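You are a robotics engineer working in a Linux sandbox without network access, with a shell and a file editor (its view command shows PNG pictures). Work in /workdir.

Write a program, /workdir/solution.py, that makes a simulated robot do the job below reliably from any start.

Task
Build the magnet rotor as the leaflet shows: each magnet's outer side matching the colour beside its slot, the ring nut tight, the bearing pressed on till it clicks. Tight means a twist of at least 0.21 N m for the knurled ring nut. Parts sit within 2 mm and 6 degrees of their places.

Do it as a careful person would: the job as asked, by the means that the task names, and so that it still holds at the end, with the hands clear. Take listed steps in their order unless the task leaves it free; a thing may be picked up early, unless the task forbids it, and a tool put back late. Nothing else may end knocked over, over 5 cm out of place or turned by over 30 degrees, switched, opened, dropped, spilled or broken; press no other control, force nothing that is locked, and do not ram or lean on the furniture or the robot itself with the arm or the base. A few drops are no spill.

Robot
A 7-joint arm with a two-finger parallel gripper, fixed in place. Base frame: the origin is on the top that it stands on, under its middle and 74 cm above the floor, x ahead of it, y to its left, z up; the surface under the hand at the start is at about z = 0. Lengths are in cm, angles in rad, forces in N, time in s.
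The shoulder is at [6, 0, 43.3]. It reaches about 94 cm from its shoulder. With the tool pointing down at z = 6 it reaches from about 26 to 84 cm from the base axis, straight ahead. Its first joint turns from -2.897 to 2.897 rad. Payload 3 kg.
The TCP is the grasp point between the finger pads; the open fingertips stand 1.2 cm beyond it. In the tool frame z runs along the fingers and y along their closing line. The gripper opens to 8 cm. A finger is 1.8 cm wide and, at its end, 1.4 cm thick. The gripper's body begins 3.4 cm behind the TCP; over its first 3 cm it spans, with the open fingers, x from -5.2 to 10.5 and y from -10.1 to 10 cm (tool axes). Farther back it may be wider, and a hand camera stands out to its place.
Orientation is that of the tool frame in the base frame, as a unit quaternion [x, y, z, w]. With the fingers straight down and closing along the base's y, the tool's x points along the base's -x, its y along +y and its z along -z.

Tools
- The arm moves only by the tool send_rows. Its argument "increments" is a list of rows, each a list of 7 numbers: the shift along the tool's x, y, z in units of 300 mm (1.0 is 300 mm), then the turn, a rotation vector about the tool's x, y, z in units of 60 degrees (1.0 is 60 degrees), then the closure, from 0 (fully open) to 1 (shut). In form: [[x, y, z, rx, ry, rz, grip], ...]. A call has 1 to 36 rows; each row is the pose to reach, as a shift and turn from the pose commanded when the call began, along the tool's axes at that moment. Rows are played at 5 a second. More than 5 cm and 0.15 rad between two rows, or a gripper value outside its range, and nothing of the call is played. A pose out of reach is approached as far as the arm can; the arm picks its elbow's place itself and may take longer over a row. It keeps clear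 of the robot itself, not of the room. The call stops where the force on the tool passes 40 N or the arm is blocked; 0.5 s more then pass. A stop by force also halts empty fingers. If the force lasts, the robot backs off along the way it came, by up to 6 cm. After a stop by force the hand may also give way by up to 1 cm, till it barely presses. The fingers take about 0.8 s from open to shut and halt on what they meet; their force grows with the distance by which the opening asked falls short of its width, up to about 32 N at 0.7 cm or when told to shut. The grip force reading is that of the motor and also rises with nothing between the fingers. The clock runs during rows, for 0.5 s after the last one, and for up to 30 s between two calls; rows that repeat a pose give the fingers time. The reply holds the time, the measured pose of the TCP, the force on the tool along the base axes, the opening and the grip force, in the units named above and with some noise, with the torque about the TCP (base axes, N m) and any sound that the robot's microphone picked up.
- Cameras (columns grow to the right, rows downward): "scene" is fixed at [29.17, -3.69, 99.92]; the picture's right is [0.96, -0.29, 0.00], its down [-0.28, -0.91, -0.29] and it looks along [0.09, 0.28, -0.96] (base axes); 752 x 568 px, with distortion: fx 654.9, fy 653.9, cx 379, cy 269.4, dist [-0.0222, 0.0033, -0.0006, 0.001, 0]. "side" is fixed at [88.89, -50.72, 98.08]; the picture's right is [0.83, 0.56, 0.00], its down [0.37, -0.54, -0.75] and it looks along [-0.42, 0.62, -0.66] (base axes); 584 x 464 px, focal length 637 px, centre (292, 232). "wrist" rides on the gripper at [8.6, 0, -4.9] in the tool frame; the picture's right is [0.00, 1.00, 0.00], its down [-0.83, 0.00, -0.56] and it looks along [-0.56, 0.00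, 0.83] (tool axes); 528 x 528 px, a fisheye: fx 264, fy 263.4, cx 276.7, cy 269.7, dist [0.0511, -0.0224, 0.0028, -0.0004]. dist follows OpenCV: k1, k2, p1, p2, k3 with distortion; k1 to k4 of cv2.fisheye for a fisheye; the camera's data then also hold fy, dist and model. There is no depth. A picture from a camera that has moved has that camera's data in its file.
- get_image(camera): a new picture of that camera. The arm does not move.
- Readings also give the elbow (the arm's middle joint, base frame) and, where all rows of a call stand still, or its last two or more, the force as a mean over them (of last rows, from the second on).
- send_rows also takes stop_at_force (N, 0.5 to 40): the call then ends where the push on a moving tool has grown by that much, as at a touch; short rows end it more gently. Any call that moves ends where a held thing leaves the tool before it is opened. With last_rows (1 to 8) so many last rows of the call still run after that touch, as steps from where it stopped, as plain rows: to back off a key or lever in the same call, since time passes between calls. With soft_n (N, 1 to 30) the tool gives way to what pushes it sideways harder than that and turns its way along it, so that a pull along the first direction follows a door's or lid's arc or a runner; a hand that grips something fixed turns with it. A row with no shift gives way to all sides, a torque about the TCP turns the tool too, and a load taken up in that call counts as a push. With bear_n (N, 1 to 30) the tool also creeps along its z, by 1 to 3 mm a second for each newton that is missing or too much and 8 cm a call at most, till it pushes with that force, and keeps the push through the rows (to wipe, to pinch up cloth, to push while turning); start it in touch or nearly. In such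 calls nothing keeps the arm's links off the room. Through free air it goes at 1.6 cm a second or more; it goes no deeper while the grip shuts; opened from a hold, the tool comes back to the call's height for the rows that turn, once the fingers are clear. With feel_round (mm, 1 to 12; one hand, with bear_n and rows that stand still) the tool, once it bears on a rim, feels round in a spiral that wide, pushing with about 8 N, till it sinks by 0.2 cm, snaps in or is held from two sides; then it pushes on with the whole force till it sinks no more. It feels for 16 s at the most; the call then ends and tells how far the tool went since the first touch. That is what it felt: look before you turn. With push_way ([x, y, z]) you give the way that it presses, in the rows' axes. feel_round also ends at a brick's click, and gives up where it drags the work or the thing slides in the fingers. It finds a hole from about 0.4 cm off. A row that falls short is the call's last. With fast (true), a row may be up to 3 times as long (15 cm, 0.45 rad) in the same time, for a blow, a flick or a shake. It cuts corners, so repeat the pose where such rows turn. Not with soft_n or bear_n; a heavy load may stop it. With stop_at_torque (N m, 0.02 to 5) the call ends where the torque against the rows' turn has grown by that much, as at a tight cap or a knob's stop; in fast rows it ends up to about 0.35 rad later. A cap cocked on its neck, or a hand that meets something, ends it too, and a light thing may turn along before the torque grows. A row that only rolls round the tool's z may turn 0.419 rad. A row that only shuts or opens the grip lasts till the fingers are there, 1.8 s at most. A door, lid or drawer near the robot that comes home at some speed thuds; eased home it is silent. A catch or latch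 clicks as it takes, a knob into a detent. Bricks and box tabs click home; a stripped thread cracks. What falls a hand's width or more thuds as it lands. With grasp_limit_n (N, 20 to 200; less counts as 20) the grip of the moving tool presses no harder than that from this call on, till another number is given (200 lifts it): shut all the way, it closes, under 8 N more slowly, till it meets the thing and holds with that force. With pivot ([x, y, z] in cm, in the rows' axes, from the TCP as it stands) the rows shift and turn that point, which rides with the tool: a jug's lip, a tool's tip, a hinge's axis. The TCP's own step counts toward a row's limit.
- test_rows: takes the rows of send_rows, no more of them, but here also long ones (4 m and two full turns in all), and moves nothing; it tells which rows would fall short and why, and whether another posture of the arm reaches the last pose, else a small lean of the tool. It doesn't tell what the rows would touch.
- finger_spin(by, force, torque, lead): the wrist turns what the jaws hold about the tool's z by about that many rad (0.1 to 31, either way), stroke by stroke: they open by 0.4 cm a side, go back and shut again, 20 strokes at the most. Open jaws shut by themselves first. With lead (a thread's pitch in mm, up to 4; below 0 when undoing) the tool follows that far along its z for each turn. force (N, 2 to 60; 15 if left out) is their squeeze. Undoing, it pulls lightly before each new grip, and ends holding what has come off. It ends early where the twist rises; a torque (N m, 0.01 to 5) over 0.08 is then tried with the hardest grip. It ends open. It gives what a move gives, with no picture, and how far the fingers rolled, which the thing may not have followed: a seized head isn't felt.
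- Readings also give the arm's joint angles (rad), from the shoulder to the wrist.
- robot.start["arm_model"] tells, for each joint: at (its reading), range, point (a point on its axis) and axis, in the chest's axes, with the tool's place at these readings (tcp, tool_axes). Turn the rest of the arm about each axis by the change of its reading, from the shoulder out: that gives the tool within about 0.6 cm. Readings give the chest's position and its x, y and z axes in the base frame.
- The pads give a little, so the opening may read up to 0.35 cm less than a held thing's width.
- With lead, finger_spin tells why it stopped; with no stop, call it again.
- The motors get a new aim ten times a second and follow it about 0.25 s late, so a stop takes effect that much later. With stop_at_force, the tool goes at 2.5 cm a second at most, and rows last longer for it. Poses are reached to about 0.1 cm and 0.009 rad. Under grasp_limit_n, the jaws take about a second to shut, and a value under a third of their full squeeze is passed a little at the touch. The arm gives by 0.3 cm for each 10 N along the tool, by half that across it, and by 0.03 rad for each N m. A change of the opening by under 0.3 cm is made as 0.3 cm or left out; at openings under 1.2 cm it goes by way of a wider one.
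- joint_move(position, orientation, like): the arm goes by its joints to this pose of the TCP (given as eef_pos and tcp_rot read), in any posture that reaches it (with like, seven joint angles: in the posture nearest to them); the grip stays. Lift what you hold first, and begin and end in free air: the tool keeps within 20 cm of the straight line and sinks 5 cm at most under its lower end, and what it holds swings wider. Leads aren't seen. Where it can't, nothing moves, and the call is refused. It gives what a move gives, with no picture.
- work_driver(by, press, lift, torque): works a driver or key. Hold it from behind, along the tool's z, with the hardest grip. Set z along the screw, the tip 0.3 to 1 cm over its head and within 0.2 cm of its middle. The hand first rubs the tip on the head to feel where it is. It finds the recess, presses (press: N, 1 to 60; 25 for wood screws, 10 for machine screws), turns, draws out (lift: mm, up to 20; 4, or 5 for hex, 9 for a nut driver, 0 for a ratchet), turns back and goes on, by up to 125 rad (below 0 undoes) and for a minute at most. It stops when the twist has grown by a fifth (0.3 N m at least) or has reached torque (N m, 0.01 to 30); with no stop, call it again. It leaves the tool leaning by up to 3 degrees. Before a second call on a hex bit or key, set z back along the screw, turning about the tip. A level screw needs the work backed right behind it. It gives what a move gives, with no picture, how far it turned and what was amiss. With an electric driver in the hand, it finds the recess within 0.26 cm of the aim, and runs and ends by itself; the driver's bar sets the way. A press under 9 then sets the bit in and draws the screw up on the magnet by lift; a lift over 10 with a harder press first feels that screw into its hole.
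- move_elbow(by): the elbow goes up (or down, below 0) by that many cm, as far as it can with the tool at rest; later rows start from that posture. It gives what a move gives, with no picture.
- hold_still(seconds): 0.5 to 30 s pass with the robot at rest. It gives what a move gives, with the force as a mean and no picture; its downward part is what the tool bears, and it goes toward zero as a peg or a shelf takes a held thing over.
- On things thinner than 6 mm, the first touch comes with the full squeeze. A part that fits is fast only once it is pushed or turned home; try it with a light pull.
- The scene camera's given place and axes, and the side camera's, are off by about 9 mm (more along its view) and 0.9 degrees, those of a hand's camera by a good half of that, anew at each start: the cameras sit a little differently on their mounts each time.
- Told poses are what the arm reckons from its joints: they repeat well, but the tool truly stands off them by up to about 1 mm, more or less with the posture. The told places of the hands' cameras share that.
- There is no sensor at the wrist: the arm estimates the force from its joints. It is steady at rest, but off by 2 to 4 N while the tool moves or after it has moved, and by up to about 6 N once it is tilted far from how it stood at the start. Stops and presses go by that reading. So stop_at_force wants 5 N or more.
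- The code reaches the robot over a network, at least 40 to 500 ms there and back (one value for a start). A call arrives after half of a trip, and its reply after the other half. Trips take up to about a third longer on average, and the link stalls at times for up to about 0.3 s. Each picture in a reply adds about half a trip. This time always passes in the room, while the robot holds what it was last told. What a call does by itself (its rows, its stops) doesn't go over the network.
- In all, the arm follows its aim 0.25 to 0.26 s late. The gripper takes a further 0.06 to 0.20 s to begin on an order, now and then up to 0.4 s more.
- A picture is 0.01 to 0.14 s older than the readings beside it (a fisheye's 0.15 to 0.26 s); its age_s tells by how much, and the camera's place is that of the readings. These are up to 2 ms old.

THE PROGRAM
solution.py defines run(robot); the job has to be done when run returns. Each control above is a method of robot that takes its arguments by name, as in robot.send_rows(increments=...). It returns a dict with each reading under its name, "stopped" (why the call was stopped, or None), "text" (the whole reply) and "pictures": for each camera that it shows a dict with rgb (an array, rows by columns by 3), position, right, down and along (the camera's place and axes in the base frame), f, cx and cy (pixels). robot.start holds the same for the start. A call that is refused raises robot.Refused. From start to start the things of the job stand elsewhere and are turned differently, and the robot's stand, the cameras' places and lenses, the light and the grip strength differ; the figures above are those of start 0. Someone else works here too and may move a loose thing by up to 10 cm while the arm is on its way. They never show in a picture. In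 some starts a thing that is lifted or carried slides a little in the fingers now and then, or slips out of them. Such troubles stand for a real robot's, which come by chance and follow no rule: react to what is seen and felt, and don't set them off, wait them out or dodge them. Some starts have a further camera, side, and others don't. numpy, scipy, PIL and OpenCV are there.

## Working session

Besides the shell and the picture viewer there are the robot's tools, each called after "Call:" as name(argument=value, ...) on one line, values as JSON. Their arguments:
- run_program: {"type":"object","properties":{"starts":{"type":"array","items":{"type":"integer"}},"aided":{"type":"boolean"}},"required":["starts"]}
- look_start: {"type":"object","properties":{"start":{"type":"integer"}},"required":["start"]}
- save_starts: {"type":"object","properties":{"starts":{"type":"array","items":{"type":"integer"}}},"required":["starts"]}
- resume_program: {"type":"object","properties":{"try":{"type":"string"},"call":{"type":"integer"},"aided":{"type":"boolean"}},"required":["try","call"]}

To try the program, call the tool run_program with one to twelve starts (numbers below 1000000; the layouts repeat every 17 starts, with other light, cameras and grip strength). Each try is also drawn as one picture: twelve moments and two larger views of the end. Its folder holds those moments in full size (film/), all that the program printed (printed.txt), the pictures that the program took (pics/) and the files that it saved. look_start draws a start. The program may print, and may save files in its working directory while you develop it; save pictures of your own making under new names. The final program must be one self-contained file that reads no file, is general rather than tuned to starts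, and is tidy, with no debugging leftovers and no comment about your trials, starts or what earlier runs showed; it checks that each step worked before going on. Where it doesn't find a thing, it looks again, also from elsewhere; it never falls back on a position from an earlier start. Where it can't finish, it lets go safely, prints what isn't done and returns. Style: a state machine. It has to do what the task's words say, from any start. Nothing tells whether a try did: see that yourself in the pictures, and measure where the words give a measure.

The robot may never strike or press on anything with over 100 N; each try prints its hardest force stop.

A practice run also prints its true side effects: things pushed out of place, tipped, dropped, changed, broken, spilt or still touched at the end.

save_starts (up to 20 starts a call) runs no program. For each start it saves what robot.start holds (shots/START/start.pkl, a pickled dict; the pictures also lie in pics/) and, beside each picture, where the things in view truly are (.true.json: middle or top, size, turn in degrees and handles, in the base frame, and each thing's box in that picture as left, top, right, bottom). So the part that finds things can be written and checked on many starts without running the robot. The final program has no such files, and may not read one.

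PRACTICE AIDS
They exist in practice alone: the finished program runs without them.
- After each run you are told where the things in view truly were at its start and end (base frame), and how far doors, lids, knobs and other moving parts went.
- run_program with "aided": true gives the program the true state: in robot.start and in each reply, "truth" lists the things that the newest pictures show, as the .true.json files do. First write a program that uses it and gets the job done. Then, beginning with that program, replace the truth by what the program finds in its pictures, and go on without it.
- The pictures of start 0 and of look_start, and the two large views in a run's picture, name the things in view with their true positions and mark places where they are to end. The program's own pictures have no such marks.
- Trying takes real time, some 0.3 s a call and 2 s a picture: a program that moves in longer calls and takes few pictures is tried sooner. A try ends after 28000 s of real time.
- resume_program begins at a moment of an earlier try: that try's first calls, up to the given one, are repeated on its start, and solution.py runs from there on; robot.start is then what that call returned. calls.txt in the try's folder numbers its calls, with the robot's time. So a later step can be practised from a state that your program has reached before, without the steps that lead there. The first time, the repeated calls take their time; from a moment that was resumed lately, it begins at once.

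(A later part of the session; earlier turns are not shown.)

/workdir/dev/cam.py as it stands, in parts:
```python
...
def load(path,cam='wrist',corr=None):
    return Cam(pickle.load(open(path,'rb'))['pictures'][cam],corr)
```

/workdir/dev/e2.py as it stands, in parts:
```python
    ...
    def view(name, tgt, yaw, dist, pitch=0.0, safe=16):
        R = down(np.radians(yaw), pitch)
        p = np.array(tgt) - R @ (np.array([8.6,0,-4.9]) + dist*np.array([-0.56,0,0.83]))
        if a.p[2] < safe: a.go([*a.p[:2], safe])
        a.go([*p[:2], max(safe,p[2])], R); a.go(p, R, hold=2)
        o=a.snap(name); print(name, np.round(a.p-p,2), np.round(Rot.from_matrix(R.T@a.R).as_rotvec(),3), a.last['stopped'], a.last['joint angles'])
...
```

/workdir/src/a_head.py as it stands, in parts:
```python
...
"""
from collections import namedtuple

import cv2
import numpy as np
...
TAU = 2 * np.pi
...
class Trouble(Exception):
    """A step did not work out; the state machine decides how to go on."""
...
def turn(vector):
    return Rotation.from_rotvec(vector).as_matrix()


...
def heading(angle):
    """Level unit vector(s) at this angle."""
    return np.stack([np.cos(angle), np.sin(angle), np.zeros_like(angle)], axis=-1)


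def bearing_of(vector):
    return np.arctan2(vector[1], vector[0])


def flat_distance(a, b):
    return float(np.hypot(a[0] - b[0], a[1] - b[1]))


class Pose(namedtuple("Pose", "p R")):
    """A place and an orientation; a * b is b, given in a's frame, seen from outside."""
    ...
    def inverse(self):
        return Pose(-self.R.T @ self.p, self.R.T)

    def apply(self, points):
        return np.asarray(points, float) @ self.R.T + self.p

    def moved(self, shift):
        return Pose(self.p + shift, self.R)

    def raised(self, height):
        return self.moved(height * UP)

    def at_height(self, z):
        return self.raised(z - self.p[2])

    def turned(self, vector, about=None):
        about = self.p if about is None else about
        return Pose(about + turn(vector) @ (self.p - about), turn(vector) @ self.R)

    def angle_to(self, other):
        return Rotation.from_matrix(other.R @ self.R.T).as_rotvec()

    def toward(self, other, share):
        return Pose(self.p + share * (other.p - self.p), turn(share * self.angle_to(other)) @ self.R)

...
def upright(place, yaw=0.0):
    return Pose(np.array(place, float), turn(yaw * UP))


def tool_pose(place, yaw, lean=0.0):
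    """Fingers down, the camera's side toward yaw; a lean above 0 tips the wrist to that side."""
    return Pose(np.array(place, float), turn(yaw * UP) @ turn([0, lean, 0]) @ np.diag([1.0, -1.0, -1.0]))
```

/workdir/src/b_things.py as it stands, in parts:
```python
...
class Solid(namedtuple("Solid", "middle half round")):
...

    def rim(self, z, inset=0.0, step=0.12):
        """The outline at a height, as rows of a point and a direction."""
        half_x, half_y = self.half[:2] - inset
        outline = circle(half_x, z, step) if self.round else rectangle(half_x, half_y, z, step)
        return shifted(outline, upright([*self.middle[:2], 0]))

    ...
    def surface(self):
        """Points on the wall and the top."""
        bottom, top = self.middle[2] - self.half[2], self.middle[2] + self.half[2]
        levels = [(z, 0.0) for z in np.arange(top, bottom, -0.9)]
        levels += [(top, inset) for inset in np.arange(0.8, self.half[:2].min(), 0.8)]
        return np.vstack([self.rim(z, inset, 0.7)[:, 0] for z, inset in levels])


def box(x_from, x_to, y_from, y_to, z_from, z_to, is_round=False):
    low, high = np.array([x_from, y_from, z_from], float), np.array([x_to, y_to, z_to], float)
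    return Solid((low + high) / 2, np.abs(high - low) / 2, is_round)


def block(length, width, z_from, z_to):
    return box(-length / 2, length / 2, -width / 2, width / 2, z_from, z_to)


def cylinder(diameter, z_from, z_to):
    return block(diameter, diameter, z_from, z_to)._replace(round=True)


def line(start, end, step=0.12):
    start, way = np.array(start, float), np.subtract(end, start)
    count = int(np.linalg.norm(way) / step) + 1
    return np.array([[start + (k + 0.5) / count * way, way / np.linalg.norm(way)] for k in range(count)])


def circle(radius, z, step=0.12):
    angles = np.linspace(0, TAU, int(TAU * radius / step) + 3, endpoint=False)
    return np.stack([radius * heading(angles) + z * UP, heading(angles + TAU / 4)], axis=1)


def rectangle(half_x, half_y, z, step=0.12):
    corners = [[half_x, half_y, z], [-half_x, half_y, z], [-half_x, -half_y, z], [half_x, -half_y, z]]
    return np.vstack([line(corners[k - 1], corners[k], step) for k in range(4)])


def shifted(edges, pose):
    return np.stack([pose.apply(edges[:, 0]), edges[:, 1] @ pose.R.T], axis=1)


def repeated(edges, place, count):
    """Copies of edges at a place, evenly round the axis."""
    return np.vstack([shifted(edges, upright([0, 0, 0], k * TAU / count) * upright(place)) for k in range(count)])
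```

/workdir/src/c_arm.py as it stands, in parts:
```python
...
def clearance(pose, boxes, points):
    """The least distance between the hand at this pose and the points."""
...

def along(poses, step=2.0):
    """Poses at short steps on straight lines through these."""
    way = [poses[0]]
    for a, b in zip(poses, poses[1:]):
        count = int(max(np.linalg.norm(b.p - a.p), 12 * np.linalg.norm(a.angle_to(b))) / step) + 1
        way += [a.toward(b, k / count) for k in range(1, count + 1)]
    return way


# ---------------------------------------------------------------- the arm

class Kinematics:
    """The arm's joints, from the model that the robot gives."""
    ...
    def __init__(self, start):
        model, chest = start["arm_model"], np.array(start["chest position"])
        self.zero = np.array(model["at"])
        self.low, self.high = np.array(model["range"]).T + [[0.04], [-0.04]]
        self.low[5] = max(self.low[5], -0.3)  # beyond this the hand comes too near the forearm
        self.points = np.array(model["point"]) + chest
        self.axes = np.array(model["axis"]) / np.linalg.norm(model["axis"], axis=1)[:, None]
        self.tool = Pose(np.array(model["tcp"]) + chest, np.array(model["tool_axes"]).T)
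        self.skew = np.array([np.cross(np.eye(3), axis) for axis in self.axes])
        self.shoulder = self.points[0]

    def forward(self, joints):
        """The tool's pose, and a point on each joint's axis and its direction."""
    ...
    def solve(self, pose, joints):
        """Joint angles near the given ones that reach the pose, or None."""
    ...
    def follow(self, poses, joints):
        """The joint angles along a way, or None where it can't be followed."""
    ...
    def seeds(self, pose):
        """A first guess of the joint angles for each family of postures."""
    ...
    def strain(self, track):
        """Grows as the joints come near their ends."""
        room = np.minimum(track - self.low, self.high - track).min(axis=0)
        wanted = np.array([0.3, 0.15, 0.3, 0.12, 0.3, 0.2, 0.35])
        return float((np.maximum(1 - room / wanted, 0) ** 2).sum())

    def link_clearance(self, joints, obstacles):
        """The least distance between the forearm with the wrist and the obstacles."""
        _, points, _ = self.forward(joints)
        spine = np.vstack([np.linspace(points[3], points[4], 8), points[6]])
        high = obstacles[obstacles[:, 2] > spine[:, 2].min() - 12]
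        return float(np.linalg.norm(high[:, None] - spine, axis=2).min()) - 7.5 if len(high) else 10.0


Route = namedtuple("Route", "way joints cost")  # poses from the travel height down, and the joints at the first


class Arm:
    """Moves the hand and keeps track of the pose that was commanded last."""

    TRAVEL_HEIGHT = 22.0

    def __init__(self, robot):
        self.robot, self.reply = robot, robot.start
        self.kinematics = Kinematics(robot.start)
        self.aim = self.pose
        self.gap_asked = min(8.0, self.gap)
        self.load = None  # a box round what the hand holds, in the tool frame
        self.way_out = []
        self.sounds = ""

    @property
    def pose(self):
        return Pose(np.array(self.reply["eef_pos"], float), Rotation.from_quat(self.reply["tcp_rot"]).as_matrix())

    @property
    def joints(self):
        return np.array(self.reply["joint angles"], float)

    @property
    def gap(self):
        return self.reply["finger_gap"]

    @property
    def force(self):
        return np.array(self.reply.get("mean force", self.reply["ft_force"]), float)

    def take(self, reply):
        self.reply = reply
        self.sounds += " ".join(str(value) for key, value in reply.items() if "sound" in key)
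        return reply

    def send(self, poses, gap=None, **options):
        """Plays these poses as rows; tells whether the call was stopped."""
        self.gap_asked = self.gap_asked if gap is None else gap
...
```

View /workdir/pics/a.png

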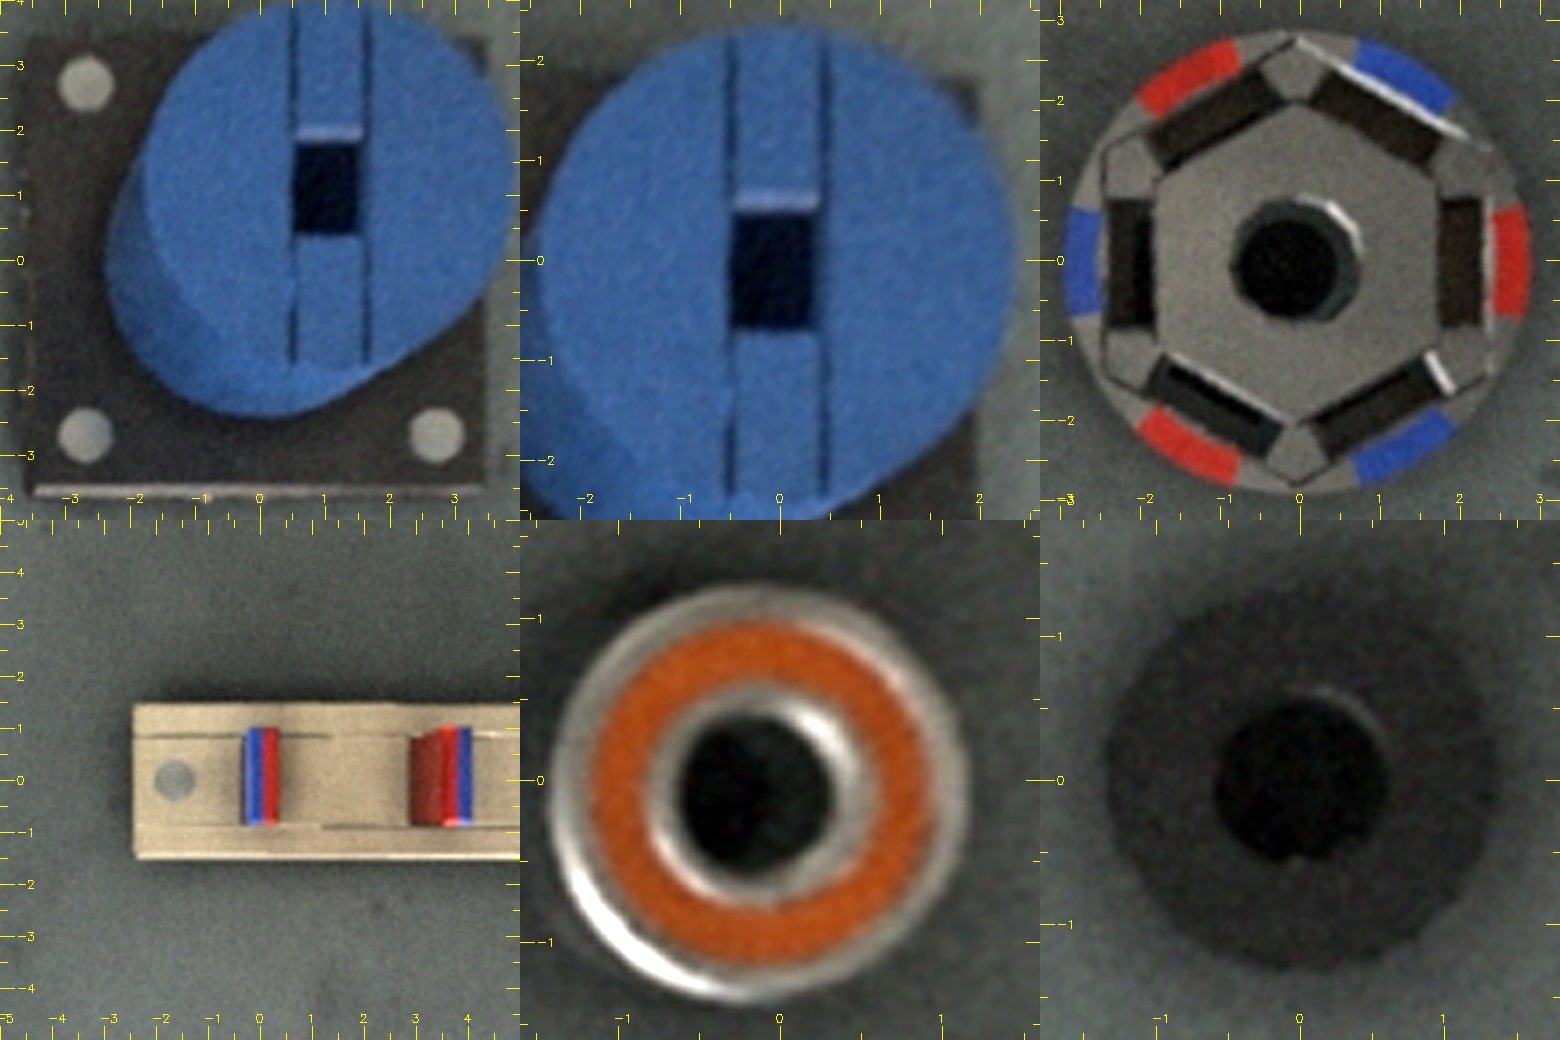

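```bash
cd /workdir/src
cat >> b_things.py <<'E'


# ---------------------------------------------------------------- the things of the job

class Kind(namedtuple("Kind", "name solids marks")):
    """A thing's shape, standing on its frame's origin, and the lines that show on it."""

    @property
    def height(self):
        return max(solid.middle[2] + solid.half[2] for solid in self.solids)


class Thing(namedtuple("Thing", "kind pose")):
    def at(self, pose):
        return Thing(self.kind, pose)

    def edges(self, eye):
        """The lines that face the eye, in the thing's own frame."""
        eye = self.pose.inverse().apply(eye)
        return np.vstack([solid.edges(eye) for solid in self.kind.solids] + list(self.kind.marks))

    def blocks(self, eye, points):
        own = self.pose.inverse()
        return np.any([solid.blocks(own.apply(eye), own.apply(points)) for solid in self.kind.solids], axis=0)

    def surface(self):
        return self.pose.apply(np.vstack([solid.surface() for solid in self.kind.solids]))


SLOT_RADIUS = 2.05
CORE_PAINT = np.vstack([line([2.42, -0.65, 3], [2.42, 0.65, 3]), line([2.45, 0.67, 3], [2.8, 0.67, 3]),
                        line([2.45, -0.67, 3], [2.8, -0.67, 3])])

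FIXTURE = Kind("fixture", [block(7, 7, 0, 0.6), cylinder(4.8, 0.6, 3)],
               [repeated(circle(0.4, 0.65, 0.06), [2.7, 2.7, 0], 4), rectangle(0.43, 0.64, 3)])
RACK = Kind("rack", [block(20.8, 3, 0, 1.2)], [])
STAND = Kind("stand", [block(6, 4, 0, 0.6), cylinder(2.6, 0.6, 3)], [])
SHAFT = Kind("shaft", [cylinder(1.2, 0, 1.8), cylinder(2, 1.8, 3.4), cylinder(5.3, 3.4, 4), cylinder(1.4, 4, 7.6),
                       cylinder(1.1, 7.6, 9.4), cylinder(0.95, 9.4, 11)], [])
CORE = Kind("core", [cylinder(5.8, 0, 3)],
            [circle(0.78, 3), repeated(rectangle(0.29, 0.84, 3), [SLOT_RADIUS, 0, 0], 6),
             repeated(CORE_PAINT, [0, 0, 0], 6)])
MAGNET = Kind("magnet", [block(0.5, 1.6, 0, 3)], [line([0, -0.8, 3], [0, 0.8, 3], 0.06)])
PLATE = Kind("plate", [cylinder(5.7, 0, 0.8)], [circle(0.78, 0.8)])
NUT = Kind("nut", [cylinder(2.8, 0, 1.2)], [circle(0.6, 1.2)])
BEARING = Kind("bearing", [cylinder(2.6, 0, 0.8)], [circle(radius, 0.8, 0.08) for radius in (0.7, 1.06)])
E
cat > d_view.py <<'E'


# ---------------------------------------------------------------- pictures

class View:
    """A picture and the camera that took it; hand is the gripper, where the camera rides on it."""

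    def __init__(self, picture, hand=None, mount=None):
        axes = Rotation.from_matrix(np.array([picture["right"], picture["down"], picture["along"]]).T)
        self.told = Pose(np.array(picture["position"], float), axes.as_matrix())
        self.camera = self.told if mount is None else self.told * mount
        self.focal = np.array([picture["f"], picture.get("fy", picture["f"])], float)
        self.centre = np.array([picture["cx"], picture["cy"]], float)
        self.lens = np.r_[picture.get("dist", []), np.zeros(5)]
        self.fisheye = picture.get("model") == "fisheye"
        self.image = cv2.GaussianBlur(np.asarray(picture["rgb"], np.float32), (0, 0), 0.7)
        self.hand = hand

    def project(self, points):
        seen = (points - self.camera.p) @ self.camera.R
        across, depth, k = seen[..., :2], seen[..., 2:], self.lens
        if self.fisheye:
            radius = np.linalg.norm(across, axis=-1, keepdims=True) + 1e-9
            angle = np.arctan2(radius, depth)
            flat = across / radius * angle * np.polyval([k[3], k[2], k[1], k[0], 1], angle ** 2)
        else:
            flat = across / np.maximum(depth, 1.0)
            square = np.minimum((flat ** 2).sum(axis=-1, keepdims=True), 2.0)
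            flat = flat * np.polyval([k[4], k[1], k[0], 1], square)
        return flat * self.focal + self.centre

    def sample(self, pixels):
        grid = pixels.reshape(len(pixels), -1, 2).astype(np.float32)
        return cv2.remap(self.image, grid, None, cv2.INTER_LINEAR).reshape(*pixels.shape[:-1], 3)

    def shows(self, points, things=()):
        """Tells for each point whether it is in the picture, and behind neither the hand nor the things."""
        pixels, size = self.project(points), np.array(self.image.shape[1::-1])
        shown = ((pixels > 4) & (pixels < size - 5)).all(axis=-1)
        if self.fisheye:
            shown &= np.linalg.norm((pixels - self.centre) / self.focal, axis=-1) < 1.0
        for thing in [*things, self.hand] if self.hand else things:
            shown &= ~thing.blocks(self.camera.p, points)
        return shown


class Outline:
    """The edges of a thing that a view should show, and where the picture has them."""

    def __init__(self, view, thing, others=()):
        edges = thing.edges(view.camera.p)
        self.view, self.edges = view, edges[view.shows(thing.pose.apply(edges[:, 0]), [thing, *others])]
        placed = shifted(self.edges, thing.pose)
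        along = view.project(placed[:, 0] + 0.01 * placed[:, 1]) - view.project(placed[:, 0])
        self.normals = along[:, ::-1] * [1, -1] / (np.linalg.norm(along, axis=1, keepdims=True) + 1e-9)
        self.pixels = self.weights = None

    def drawn(self, pose):
        return self.view.project(pose.apply(self.edges[:, 0]))

    def sharpness(self, pixels):
        """From 0 to 1: how much the colour changes across the edges at these pixels."""
        ahead, behind = (np.sqrt(self.view.sample(pixels + side * self.normals) + 4) for side in (0.9, -0.9))
        change = np.linalg.norm(ahead - behind, axis=-1)
        return change / (change + 1.0)

    def snap(self, pose, reach):
        """Looks for the true edges within so many pixels of where this pose puts them."""
        ladder = np.arange(-reach - 0.25, reach + 0.26, 0.25)
        pixels = self.drawn(pose) + ladder[:, None, None] * self.normals
        sharp = self.sharpness(pixels)
        peaks = (sharp[1:-1] >= sharp[:-2]) & (sharp[1:-1] >= sharp[2:])
        liked = sharp[1:-1] * peaks * (1 - 0.4 * (ladder[1:-1, None] / reach) ** 2)
        best, each = liked.argmax(axis=0), np.arange(len(self.edges))
        self.pixels = pixels[best + 1, each]
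        self.weights = np.clip((liked[best, each] - 0.15) / 0.4, 0, 1)

    def misfit(self, pose):
        return ((self.drawn(pose) - self.pixels) * self.normals).sum(axis=1)

    def agreement(self, pose):
        """For each edge point, from 0 to 1: how well the picture bears it out."""
        return self.weights * (np.abs(self.misfit(pose)) < 1.0)


def displaced(pose, twist):
    return pose.turned(twist[3:]).moved(twist[:3])


def freedom(x=0.0, y=0.0, z=0.0, yaw=0.0):
    """The ways in which an upright thing may be off, each as a shift and turn of the likely size."""
    twists = np.diag([x, y, z, 0, 0, yaw])
    return twists[twists.any(axis=1)]


def fit(thing, views, twists, others=()):
    """Moves a thing along the twists until its edges lie on the pictures'; also gives how well they do."""
    def place(amounts):
        return displaced(thing.pose, amounts @ twists)

    def outlines_at(amounts):
        outlines = (Outline(view, thing.at(place(amounts)), others) for view in views)
        return [outline for outline in outlines if len(outline.edges) > 10]

    def best_of(trials):
        poses = [place(trial) for trial in trials]
        score = sum(outline.sharpness(np.array([outline.drawn(pose) for pose in poses])).sum(axis=1)
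                    for outline in outlines)
        return trials[np.argmax(score * (1 - 0.01 * (trials ** 2).sum(axis=1)))]

    def misfits(amounts):
        pose = place(amounts)
        return np.concatenate([outline.weights * outline.misfit(pose) for outline in outlines] + [0.3 * amounts])

    amounts, unit = np.zeros(len(twists)), np.eye(len(twists))
    outlines, ladder = outlines_at(amounts), np.linspace(-2, 2, 21)
    if not outlines:
        return thing, 0.0
    amounts = best_of(np.array([a * unit[0] + b * unit[1] for a in ladder for b in ladder]))
    for direction in unit[::-1]:
        amounts = best_of(amounts + np.outer(ladder, direction))
    for reach in (3.0, 2.0, 1.5):
        outlines = outlines_at(amounts) or outlines
        for outline in outlines:
            outline.snap(place(amounts), reach)
        amounts = least_squares(misfits, amounts, loss="cauchy", f_scale=0.5).x
    agreement = np.concatenate([outline.agreement(place(amounts)) for outline in outlines])
    return thing.at(place(amounts)), float(agreement.mean())
E
cat > ../dev/vis.py <<'E'
import sys,pickle,json,glob,time
def build(*names):
    exec(''.join(open(f'/workdir/src/{n}').read() for n in names),globals())
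def nominal_tool(pic):
    cam=View(pic).told
    Rn=np.array([[0,1,0],[-0.8268,0,-0.5625],[-0.5625,0,0.8268]]).T
    return cam*Pose(np.array([8.6,0,-4.9]),Rotation.from_matrix(Rn).as_matrix()).inverse()
def draw(view,things,half=70,sc=3,gain=1.4,others=(),centre=None):
    c=view.project(things[0].pose.apply([0,0,things[0].kind.height/2]) if centre is None else centre)
    x0,y0=c-half; n=int(2*half*sc)
    g=np.arange(n)/sc; X,Y=np.meshgrid(g+x0,g+y0)
    im=np.clip(cv2.remap(view.image,X.astype(np.float32),Y.astype(np.float32),cv2.INTER_CUBIC)*gain,0,255).astype(np.uint8)
    for t in things:
        o=Outline(view,t,[u for u in [*things,*others] if u is not t])
        if not len(o.edges): continue
        o.snap(t.pose,1.5); ag=o.agreement(t.pose)
        for p,a in zip(o.drawn(t.pose),ag):
            cv2.circle(im,tuple(((p-[x0,y0])*sc*16).astype(int)),12,(0,255,0) if a>0.3 else (255,0,255),-1,cv2.LINE_AA,4)
    return im
def sheet(ims,cols=4,size=390,out='/workdir/pics/a.png'):
    ims=[cv2.resize(i,(size,size),interpolation=cv2.INTER_AREA) if size else i for i in ims]
    while len(ims)%cols: ims.append(ims[0]*0)
    cv2.imwrite(out,np.vstack([np.hstack(ims[i:i+cols]) for i in range(0,len(ims),cols)])[:,:,::-1])
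E
cat > ../dev/t1.py <<'E'
exec(open('/workdir/dev/vis.py').read()); build('a_head.py','b_things.py','d_view.py')
np.set_printoptions(precision=3,suppress=True)
corr=np.load('/workdir/dev/corr10.npy'); mount=Pose(corr[:3],turn(corr[3:6]))
def V(f,run='003'): return View(pickle.load(open(f'/workdir/runs/{run}_start10/{f}.pkl','rb'))['pictures']['wrist'],None,mount)
ims=[]
def T(kind,c,yaw,fs,half,**k):
    for i,f in enumerate(fs.split()):
        v=V(f); t0=time.time(); t,q=fit(Thing(kind,upright(np.array(c)+[0.25,-0.2,0],np.radians(yaw)+0.03)),[v],freedom(0.25,0.25,**k))
        print(kind.name,f,t.pose.p,round(np.degrees(t.pose.yaw),1),round(q,2),round(time.time()-t0,2))
        if i<2 and half: ims.append(draw(v,[t],half,390/2/half))
T(FIXTURE,(52.29,-4.23,0),-45,'f0 f4 f1 f2 f3 f5 f8',90,yaw=0.05)
T(SHAFT,(48.2,-19.6,0),0,'s3 s5 s0 s1 s2 s4 s6',110)
T(CORE,(27.8,6.1,0),20,'c0 c1',80,yaw=0.05)
T(PLATE,(37,13.4,0),0,'c2',80)
T(MAGNET,(63.1,-19.2,0.4),135,'r0 r2 r1',40,yaw=0.05)
T(NUT,(65.2,-4,0),0,'n0 n1',50)
T(BEARING,(74,-4.1,0),0,'b0',50)
sheet(ims)
E
python3 ../dev/t1.py
```

```text
Traceback (most recent call last):
  File "/workdir/src/../dev/t1.py", line 11, in <module>
    T(FIXTURE,(52.29,-4.23,0),-45,'f0 f4 f1 f2 f3 f5 f8',90,yaw=0.05)
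    ~^^^^^^^^^^^^^^^^^^^^^^^^^^^^^^^^^^^^^^^^^^^^^^^^^^^^^^^^^^^^^^^^
TypeError: T() got multiple values for argument 'yaw'
```

View /workdir/pics/a.png

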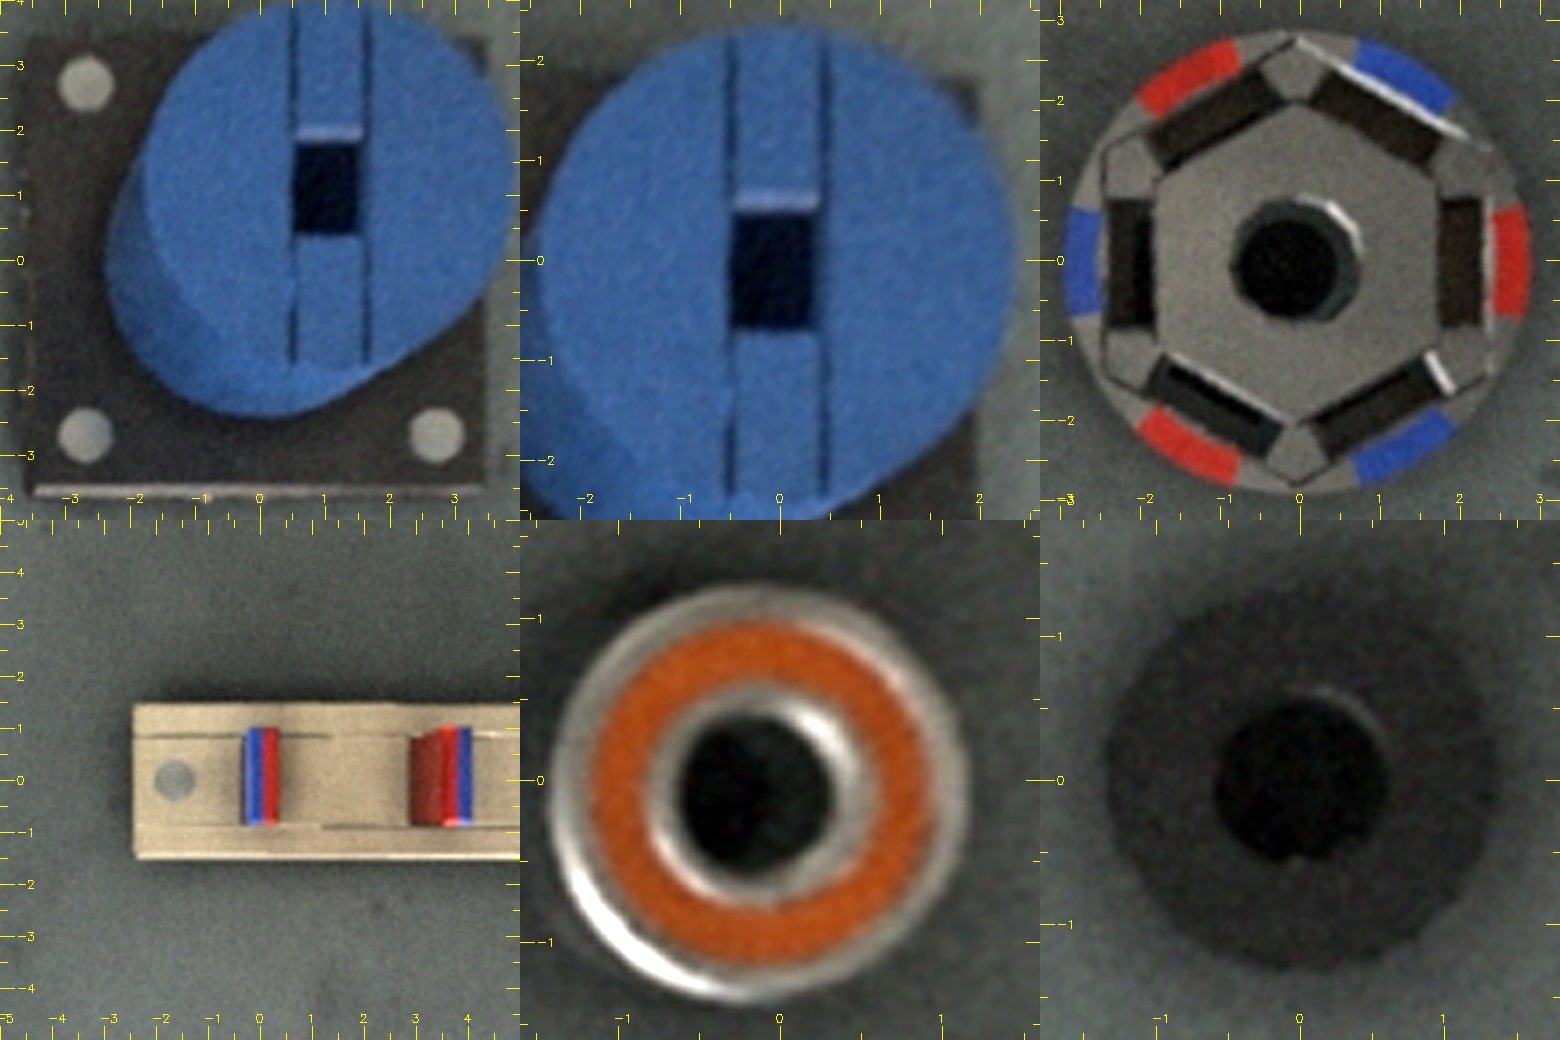

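```bash
cd /workdir; sed -i 's/def T(kind,c,yaw,fs/def T(kind,c,yw,fs/; s/np.radians(yaw)+0.03/np.radians(yw)+0.03/' dev/t1.py; python3 dev/t1.py
```

```text
fixture f0 [52.267 -4.234  0.   ] -45.0 0.7 0.09
fixture f4 [52.316 -4.236  0.   ] -45.0 0.82 0.09
fixture f1 [52.288 -4.225  0.   ] -45.2 0.78 0.09
fixture f2 [52.286 -4.236  0.   ] -45.0 0.74 0.08
fixture f3 [52.313 -4.227  0.   ] -45.1 0.77 0.08
fixture f5 [52.361 -4.226  0.   ] -44.7 0.67 0.08
fixture f8 [52.313 -4.215  0.   ] -44.7 0.7 0.09
shaft s3 [ 48.157 -19.667   0.   ] 1.7 0.61 0.07
shaft s5 [ 48.178 -19.684   0.   ] 1.7 0.51 0.07
shaft s0 [ 48.153 -19.76    0.   ] 1.7 0.71 0.07
shaft s1 [ 48.163 -19.564   0.   ] 1.7 0.55 0.07
shaft s2 [ 48.188 -19.675   0.   ] 1.7 0.58 0.07
shaft s4 [ 48.179 -19.705   0.   ] 1.7 0.6 0.07
shaft s6 [ 48.147 -19.638   0.   ] 1.7 0.66 0.06
core c0 [27.754  6.052  0.   ] 20.2 0.74 0.07
core c1 [27.764  6.01   0.   ] 19.9 0.56 0.07
plate c2 [37.027 13.349  0.   ] 1.7 0.7 0.04
magnet r0 [ 62.94  -19.352   0.4  ] 136.6 0.76 0.04
magnet r2 [ 63.119 -19.399   0.4  ] 136.0 0.73 0.04
magnet r1 [ 63.029 -19.332   0.4  ] 135.9 0.9 0.04
nut n0 [65.211 -4.056  0.   ] 1.7 0.49 0.04
nut n1 [65.091 -4.003  0.   ] 1.7 0.39 0.04
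bearing b0 [73.853 -4.194  0.   ] 1.7 0.73 0.04
```

View /workdir/pics/a.png

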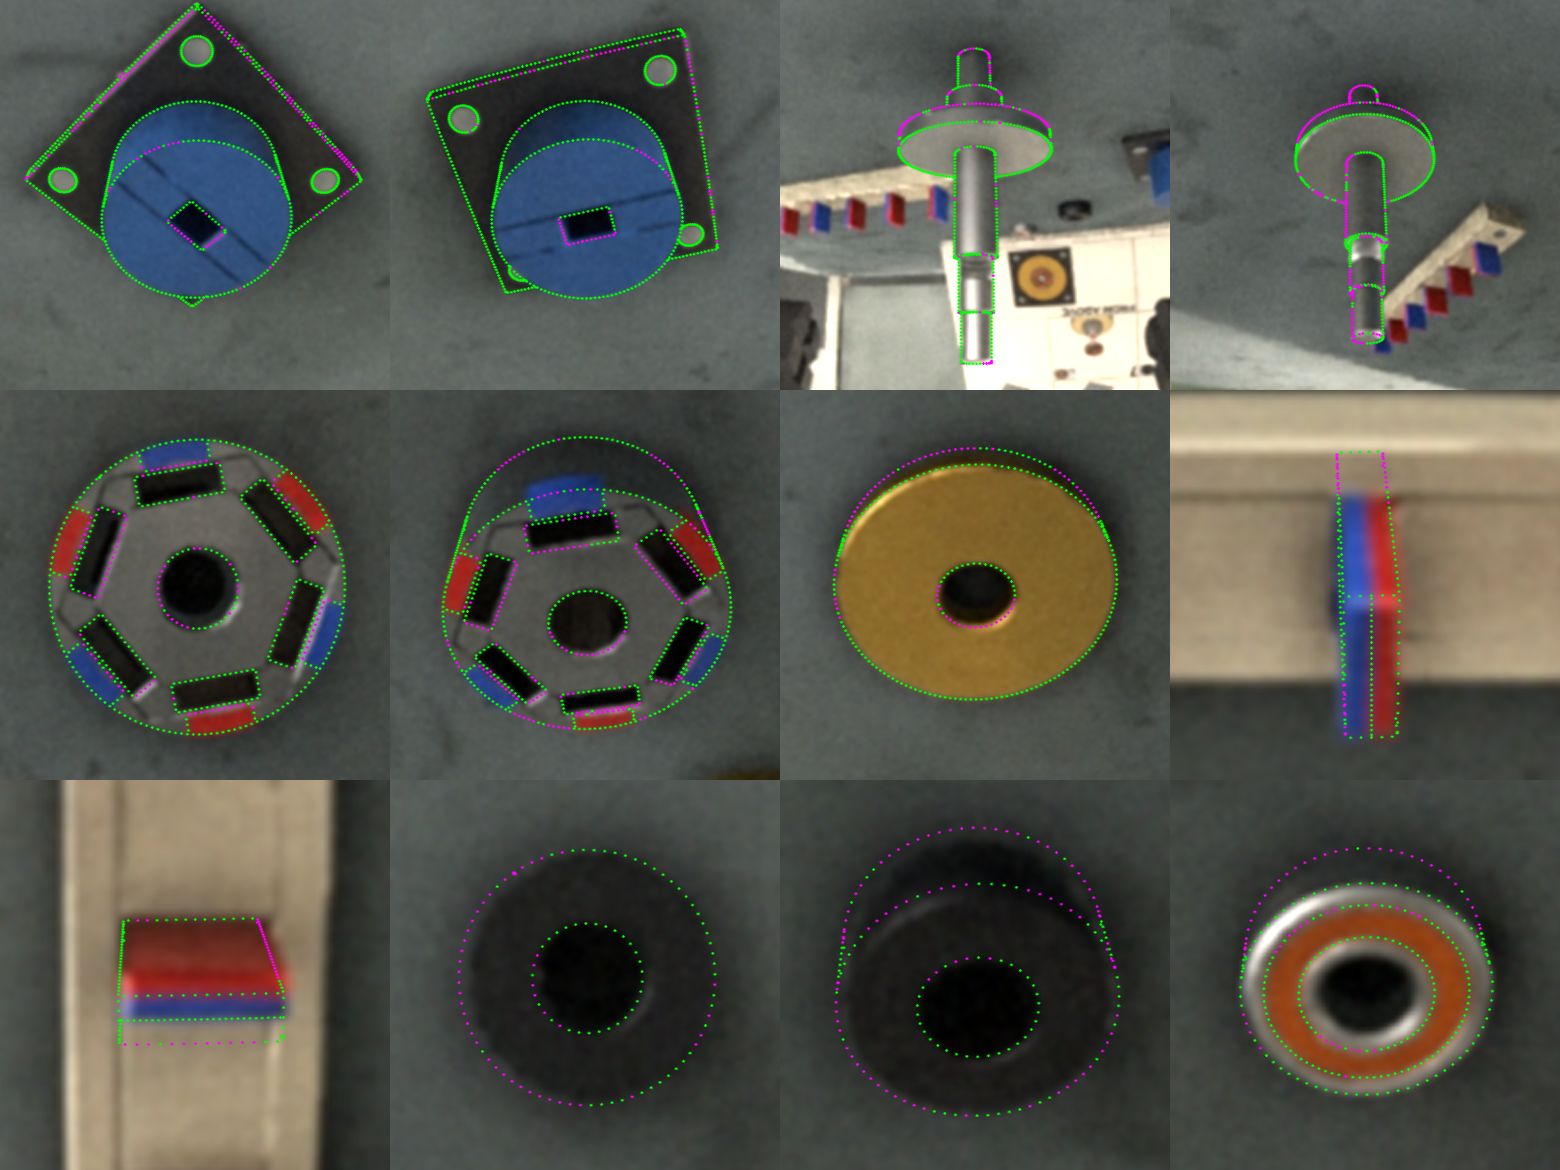

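```bash
cd /workdir/src
python3 - <<'E'
s=open('b_things.py').read()
s=s.replace('''    def rim(self, z,''','''    def distance(self, points):
        """How far outside each point lies; below 0 inside."""
        offset = np.abs(points - self.middle)
        if self.round:
            offset[:, 0], offset[:, 1] = np.hypot(offset[:, 0], offset[:, 1]), 0
        outside = offset - self.half
        return np.linalg.norm(np.maximum(outside, 0), axis=1) + np.minimum(outside.max(axis=1), 0)

    def rim(self, z,''')
s=s.replace('''        levels = [(z, 0.0) for z in np.arange(top, bottom, -0.9)]
        levels += [(top, inset) for inset in np.arange(0.8, self.half[:2].min(), 0.8)]
        return np.vstack([self.rim(z, inset, 0.7)[:, 0] for z, inset in levels])''','''        step = np.clip(self.half[:2].min() / 2, 0.3, 0.7) + self.half[:2].min() / 20
        levels = [(z, 0.0) for z in np.arange(top, bottom, -max(step, 0.8))]
        levels += [(top, inset) for inset in np.arange(step, self.half[:2].min(), step)]
        return np.vstack([self.rim(z, inset, step)[:, 0] for z, inset in levels])''')
a=s.index('class Kind('); b=s.index('class Thing(')
s=s[:a]+'''class Kind:
    """A thing's shape, standing on its frame's origin, and the lines that show on it."""

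    def __init__(self, name, solids, marks=()):
        self.name, self.solids, self.marks = name, solids, list(marks)
        self.height = max(solid.middle[2] + solid.half[2] for solid in solids)

    @cached_property
    def surface(self):
        return np.vstack([solid.surface() for solid in self.solids])


class Part(Kind):
    """A part of the rotor: the height and width at which it is held, and the height of its seat."""

    def __init__(self, name, solids, marks, grip, width, seat):
        super().__init__(name, solids, marks)
        self.grip, self.width, self.seat = grip, width, seat


'''+s[b:]
s=s.replace('+ list(self.kind.marks))','+ self.kind.marks)')
s=s.replace('''    def surface(self):
        return self.pose.apply(np.vstack([solid.surface() for solid in self.kind.solids]))
''','''    def clearance(self, points):
        """The least distance from the thing to these points."""
        near = self.pose.inverse().apply(points[np.abs(points - self.pose.p).max(axis=1) < 28])
        return min(solid.distance(near).min(initial=10.0) for solid in self.kind.solids)


def surface_of(things):
    return np.vstack([thing.pose.apply(thing.kind.surface) for thing in things])
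''')
a=s.index('FIXTURE = ')
s=s[:a]+'''SHAFT = Part("shaft", [cylinder(1.2, 0, 1.8), cylinder(2, 1.8, 3.4), cylinder(5.3, 3.4, 4), cylinder(1.4, 4, 7.6),
                       cylinder(1.1, 7.6, 9.4), cylinder(0.95, 9.4, 11)], [], grip=10.4, width=0.95, seat=1.2)
CORE = Part("core", [cylinder(5.8, 0, 3)],
            [circle(0.78, 3), repeated(rectangle(0.29, 0.84, 3), [SLOT_RADIUS, 0, 0], 6),
             repeated(CORE_PAINT, [0, 0, 0], 6)], grip=3.0, width=5.8, seat=5.2)
MAGNET = Part("magnet", [block(0.5, 1.6, 0, 3)], [line([0, -0.8, 3], [0, 0.8, 3], 0.06)], grip=3.2, width=1.6, seat=5.2)
PLATE = Part("plate", [cylinder(5.66, 0, 0.8)], [circle(0.78, 0.8)], grip=1.35, width=5.7, seat=8.2)
NUT = Part("nut", [cylinder(2.72, 0, 1.2)], [circle(0.6, 1.2)], grip=1.45, width=2.8, seat=9.0)
BEARING = Part("bearing", [cylinder(2.6, 0, 0.8)], [circle(radius, 0.8, 0.08) for radius in (0.7, 1.06)],
               grip=1.35, width=2.6, seat=10.6)

FIXTURE = Kind("fixture", [block(7, 7, 0, 0.6), cylinder(4.8, 0.6, 3)],
               [repeated(circle(0.4, 0.65, 0.06), [2.7, 2.7, 0], 4), rectangle(0.43, 0.64, 3)])
RACK = Kind("rack", [block(20.8, 3, 0, 1.2)])
STAND = Kind("stand", [block(6, 4, 0, 0.6), cylinder(2.6, 0.6, 3)])
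LEAFLET = Kind("leaflet", [box(-21.5, 21.5, -0.5, 30, -0.3, 0.5)])
LEAFLET_LEAN = Pose(np.zeros(3), turn([1.103, 0, 0]))
PLATFORM = Thing(Kind("platform", [box(-19.3, 14.7, -12.7, 21.9, 5.5, 10)]), upright([0, 0, 0]))

FINGERTIP = 1.2
PALM = box(-2.2, 2.2, -10.2, 10.2, -11.5, -3.4)
WRIST = [box(-5.3, -2.2, -1.9, 1.9, -8.5, -4.4), box(7, 11.2, -1.7, 1.7, -8.8, -4.7), cylinder(10.5, -27, -10),
         box(2.2, 7.5, -0.7, 0.7, -10.4, -6.8), box(-2.5, 5, -10, 10, -15.5, -11)]


def hand(pose, gap, rest=WRIST):
    """The gripper at this opening, with the rest of the hand."""
    fingers = [box(-0.95, 0.95, side * gap / 2, side * (gap / 2 + thickness), z_from, z_to) for side in (-1, 1)
               for thickness, z_from, z_to in ((1.45, -0.6, FINGERTIP), (2.0, -1.6, -0.6), (2.7, -3.4, -1.6))]
    return Thing(Kind("hand", [PALM, *fingers, *rest]), pose)
'''
open('b_things.py','w').write(s)
s=open('a_head.py').read()
s=s.replace('from collections import namedtuple\n','from collections import namedtuple\nfrom functools import cached_property\n')
s=s.rstrip('\n')+'''


def along(poses, step=2.0):
    """Poses at short steps on straight lines through these."""
    way = [poses[0]]
    for a, b in zip(poses, poses[1:]):
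        count = int(max(np.linalg.norm(b.p - a.p), 12 * np.linalg.norm(a.angle_to(b))) / step) + 1
        way += [a.toward(b, k / count) for k in range(1, count + 1)]
    return way
'''
open('a_head.py','w').write(s)

s=open('c_arm.py').read()
a=s.index('# ---------------------------------------------------------------- the arm'); b=s.index('Route = namedtuple')
kin=s[a:b]
open('c_arm.py','w').write('\n\n'+kin+'''Route = namedtuple("Route", "way joints cost")  # poses from the travel height down, and the joints at the first


class Arm:
    """Moves the hand and keeps track of the pose that was commanded last."""

    TRAVEL_HEIGHT = 17.0

    def __init__(self, robot):
        self.robot, self.reply = robot, robot.start
        self.kinematics = Kinematics(robot.start)
        self.aim = self.pose
        self.gap_asked = min(8.0, self.gap)
        self.load = None  # what the hand holds, placed in the tool frame
        self.way_out = []
        self.sounds = []

    @property
    def pose(self):
        return Pose(np.array(self.reply["eef_pos"], float), Rotation.from_quat(self.reply["tcp_rot"]).as_matrix())

    @property
    def joints(self):
        return np.array(self.reply["joint angles"], float)

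    @property
    def gap(self):
        return self.reply["finger_gap"]

    def call(self, control, **arguments):
        """Works one of the robot's controls; gives why it was stopped, or None."""
        try:
            self.reply = getattr(self.robot, control)(**arguments)
        except self.robot.Refused as refusal:
            raise Trouble(f"{control} was refused: {refusal}") from None
        if self.reply.get("heard"):
            self.sounds.append(str(self.reply["heard"]))
        self.aim = self.pose
        return self.reply["stopped"]

    def is_at(self, goal):
        return np.linalg.norm(self.pose.p - goal.p) < 0.2 and np.linalg.norm(self.pose.angle_to(goal)) < 0.02

    def send(self, poses, gap=None, **options):
        """Plays these poses as rows; gives why the call was stopped, or None."""
        self.gap_asked = self.gap_asked if gap is None else gap
        closure = float(np.clip(1 - self.gap_asked / 8, 0, 1))
        rows = [[*map(float, self.aim.R.T @ (pose.p - self.aim.p) / 30),
                 *map(float, self.aim.R.T @ self.aim.angle_to(pose) / (TAU / 6)), closure] for pose in poses]
        stopped = self.call("send_rows", increments=rows, **options)
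        if not stopped and "bear_n" not in options and self.is_at(poses[-1]):
            self.aim = poses[-1]
        return stopped

    def steps(self, goal, step, turn_step=0.13):
        count = int(np.ceil(max(np.linalg.norm(goal.p - self.aim.p) / step,
                                np.linalg.norm(self.aim.angle_to(goal)) / turn_step, 1)))
        return [self.aim.toward(goal, k / count) for k in range(1, count + 1)]

    def move(self, goal, step=3.0, gap=None, rest=0):
        """A straight move through free air."""
        for _ in range(4):
            stopped = self.send((self.steps(goal, step) + [goal] * rest)[:36], gap)
            if stopped:
                raise Trouble(f"the arm was stopped: {stopped}")
            if self.is_at(goal):
                return
        raise Trouble("the arm can't reach its aim")

    def place_exactly(self, goal, step=1.5, within=0.03):
        """Moves, then takes out what error is left."""
        self.move(goal, step, rest=1)
        for _ in range(4):
            if flat_distance(self.pose.p, goal.p) < within and abs(self.pose.p[2] - goal.p[2]) < 2 * within:
                break
            self.aim = self.aim.toward(self.pose, 0.5)
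            self.move(goal, rest=1)

    def touch(self, goal, force, step=0.25):
        """Moves slowly until something is met; tells whether it was."""
        for _ in range(4):
            rows = self.steps(goal, step)
            if self.send(rows[:36], stop_at_force=force):
                return True
            if len(rows) <= 36:
                break
        return False

    def bear_down(self, force, poses=None, **options):
        """Pushes straight down with this force, at rest or through these poses."""
        return self.send(poses or [self.aim] * 6, bear_n=force, push_way=(-self.aim.R[2]).tolist(), **options)

    def set_gap(self, gap):
        self.send([self.aim] * 3, gap)

    @staticmethod
    def room(poses, gap, obstacles, load=None):
        """The least distance between the obstacles and the hand, with a load, at these poses."""
        things = [hand(pose, gap) for pose in poses] + [load.at(pose * load.pose) for pose in poses if load]
        return min(thing.clearance(obstacles) for thing in things)

    def route(self, poses, gap, obstacles, load=None):
        """Plans the way from the travel height down through these poses; None if there is none."""
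        kinematics, best = self.kinematics, None
        outward = heading(bearing_of(poses[0].p - kinematics.shoulder))
        for shift in (0.0, 5.0, 10.0, -5.0):
            gate = poses[0].at_height(max(self.TRAVEL_HEIGHT, poses[0].p[2])).moved(shift * outward)
            if shift and self.room(along([gate, poses[0]]), gap, obstacles, load) < 1.0:
                continue
            way_up = along([*poses[::-1], gate, gate.raised(3)], 3.0)
            for family, seed in enumerate(kinematics.seeds(poses[-1])):
                track = kinematics.follow(way_up, seed)
                if track is None or kinematics.link_clearance(track[0], obstacles) < 1.0:
                    continue
                cost = kinematics.strain(track) + 0.25 * (family > 0) + 0.02 * abs(shift)
                if best is None or cost < best.cost:
                    best = Route([gate, *poses], track[-1], cost)
                if best.cost < 0.2:
                    return best
        return best

    def leave(self):
        """Goes straight up, then back out the way that it came in."""
        while self.way_out:
            pose = self.way_out[0]
            if flat_distance(pose.p, self.aim.p) < 4.0:
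                pose = self.aim.at_height(max(pose.p[2], self.aim.p[2]))
            if np.linalg.norm(pose.p - self.aim.p) > 0.5:
                self.move(pose)
            self.way_out.pop(0)

    def swing(self, start, end, joints):
        """Short legs, as poses with their joint angles, that keep the tool level from one pose to another."""
        kinematics = self.kinematics
        first, last = kinematics.solve(start, self.joints), kinematics.solve(end, joints)
        if first is None or last is None:
            return None
        count = int((np.abs(last - first) / [1.2, 1, 1, 1, 1, 1, 2.5]).max()) + 1
        legs = [(start, first)]
        for share in np.arange(1, count) / count:
            between = first + share * (last - first)
            tool = kinematics.forward(between)[0]
            level = tool_pose(tool.at_height(start.toward(end, share).p[2]).p, tool.yaw)
            solved = kinematics.solve(level, between)
            legs.append((tool, between) if solved is None else (level, solved))
        return legs + [(end, last)]

    def is_free(self, legs, obstacles):
        """Tells whether the hand, its load and the forearm keep well clear on these legs."""
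        track = np.vstack([np.linspace(a, b, 9)[1:] for (_, a), (_, b) in zip(legs, legs[1:])])[:-1]
        poses = [self.kinematics.forward(joints)[0] for joints in track]
        return (min(pose.p[2] for pose in poses) > 14 and self.room(poses, 8.0, obstacles, self.load) > 2.0
                and min(self.kinematics.link_clearance(joints, obstacles) for joints in track) > 2.0)

    def travel(self, route, obstacles, gap=None):
        """Goes by the joints to the top of a route."""
        self.leave()
        gate = route.way[0]
        for height in self.TRAVEL_HEIGHT + np.array([0, 3, 7, 12, 17, 23]):
            start, end = (pose.at_height(max(pose.p[2], height)) for pose in (self.aim, gate))
            legs = self.swing(start, end, route.joints)
            if legs and self.is_free(legs, obstacles):
                break
        else:
            raise Trouble("no free way for the arm")
        if start.p[2] > self.aim.p[2] + 0.3:
            self.move(start)
        for pose, joints in legs[1:]:
            self.swing_to(pose, joints)
        self.way_out = [route.way[1], gate] if flat_distance(gate.p, route.way[1].p) > 1 else [gate]
        if end.p[2] > gate.p[2] or not self.is_at(gate) or gap not in (None, self.gap_asked):
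            self.move(gate, gap=gap, rest=1)

    def swing_to(self, goal, joints):
        try:
            stopped = self.call("joint_move", position=goal.p.tolist(), like=joints.tolist(),
                                orientation=Rotation.from_matrix(goal.R).as_quat().tolist())
        except Trouble:
            return self.move(goal)
        if stopped:
            raise Trouble(f"the arm was stopped: {stopped}")
        if self.is_at(goal):
            self.aim = goal
''')
E
grep -n "rolled\|strokes\|heard\|first touch" ../runs/01*/printed.txt ../runs/009*/printed.txt | cut -c1-330 | head -12
```

```text
../runs/010_start10/printed.txt:9:spin t353.7 [52.28, -4.27, 10.78] yaw29.1 F [-1.39, 0.21, -0.9] Tz -0.01 gap 4.21 0.0  {'fingers rolled': 18.326, 'strokes': 7}
../runs/010_start10/printed.txt:11:spin t415.6 [52.28, -4.3, 10.7] yaw28.2 F [0.89, 1.6, -1.96] Tz -0.06 gap 4.21 0.0  {'fingers rolled': 15.708, 'strokes': 6}
../runs/010_start10/printed.txt:13:spin t439.1 [52.23, -4.33, 10.61] yaw36.4 F [0.05, 1.91, -1.57] Tz 0.09 gap 4.21 0.1  {'fingers rolled': 3.002, 'strokes': 3}
../runs/011_start10/printed.txt:9:spin t349.5 [52.29, -4.22, 10.77] yaw29.0 F [-0.07, 1.45, -0.42] Tz 0.02 gap 4.21 0.0  {'fingers rolled': 18.326, 'strokes': 7}
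../runs/011_start10/printed.txt:11:spin t410.8 [52.23, -4.32, 10.69] yaw28.2 F [0.12, 1.24, 0.49] Tz 0.12 gap 4.21 0.1  {'fingers rolled': 15.708, 'strokes': 6}
../runs/011_start10/printed.txt:13:spin t446.5 [52.18, -4.29, 10.7] yaw145.9 F [0.11, 0.95, -0.45] Tz 0.01 gap 4.18 0.0 the twist at the wrist rose to the torque asked for {'fingers rolled': 4.224, 'strokes': 4}
../runs/011_start10/printed.txt:16:fingers rolled: 4.224
../runs/011_start10/printed.txt:17:strokes: 4
../runs/011_start10/printed.txt:19:spin t465.3 [52.2, -4.29, 10.8] yaw94.1 F [-0.82, 1.02, -0.96] Tz 0.06 gap 4.18 0.2  {'fingers rolled': 3.002, 'strokes': 3}
../runs/011_start10/printed.txt:35:bear22 t500.7 [52.45, -4.28, 11.97] yaw-179.8 F [-5.03, 0.75, 21.25] Tz 0.05 gap 2.48 31.7  {'heard': 'snap'}
../runs/009_start10/printed.txt:9:spin t326.8 [52.28, -4.29, 10.85] yaw32.0 F [-0.26, 0.93, -0.68] Tz 0.0 gap 4.21 0.1  {'fingers rolled': 12.008, 'strokes': 5}
../runs/009_start10/printed.txt:11:spin t377.8 [52.28, -4.18, 10.73] yaw63.9 F [-0.39, 0.33, -0.47] Tz 0.03 gap 4.21 0.0  {'fingers rolled': 12.008, 'strokes': 5}
```

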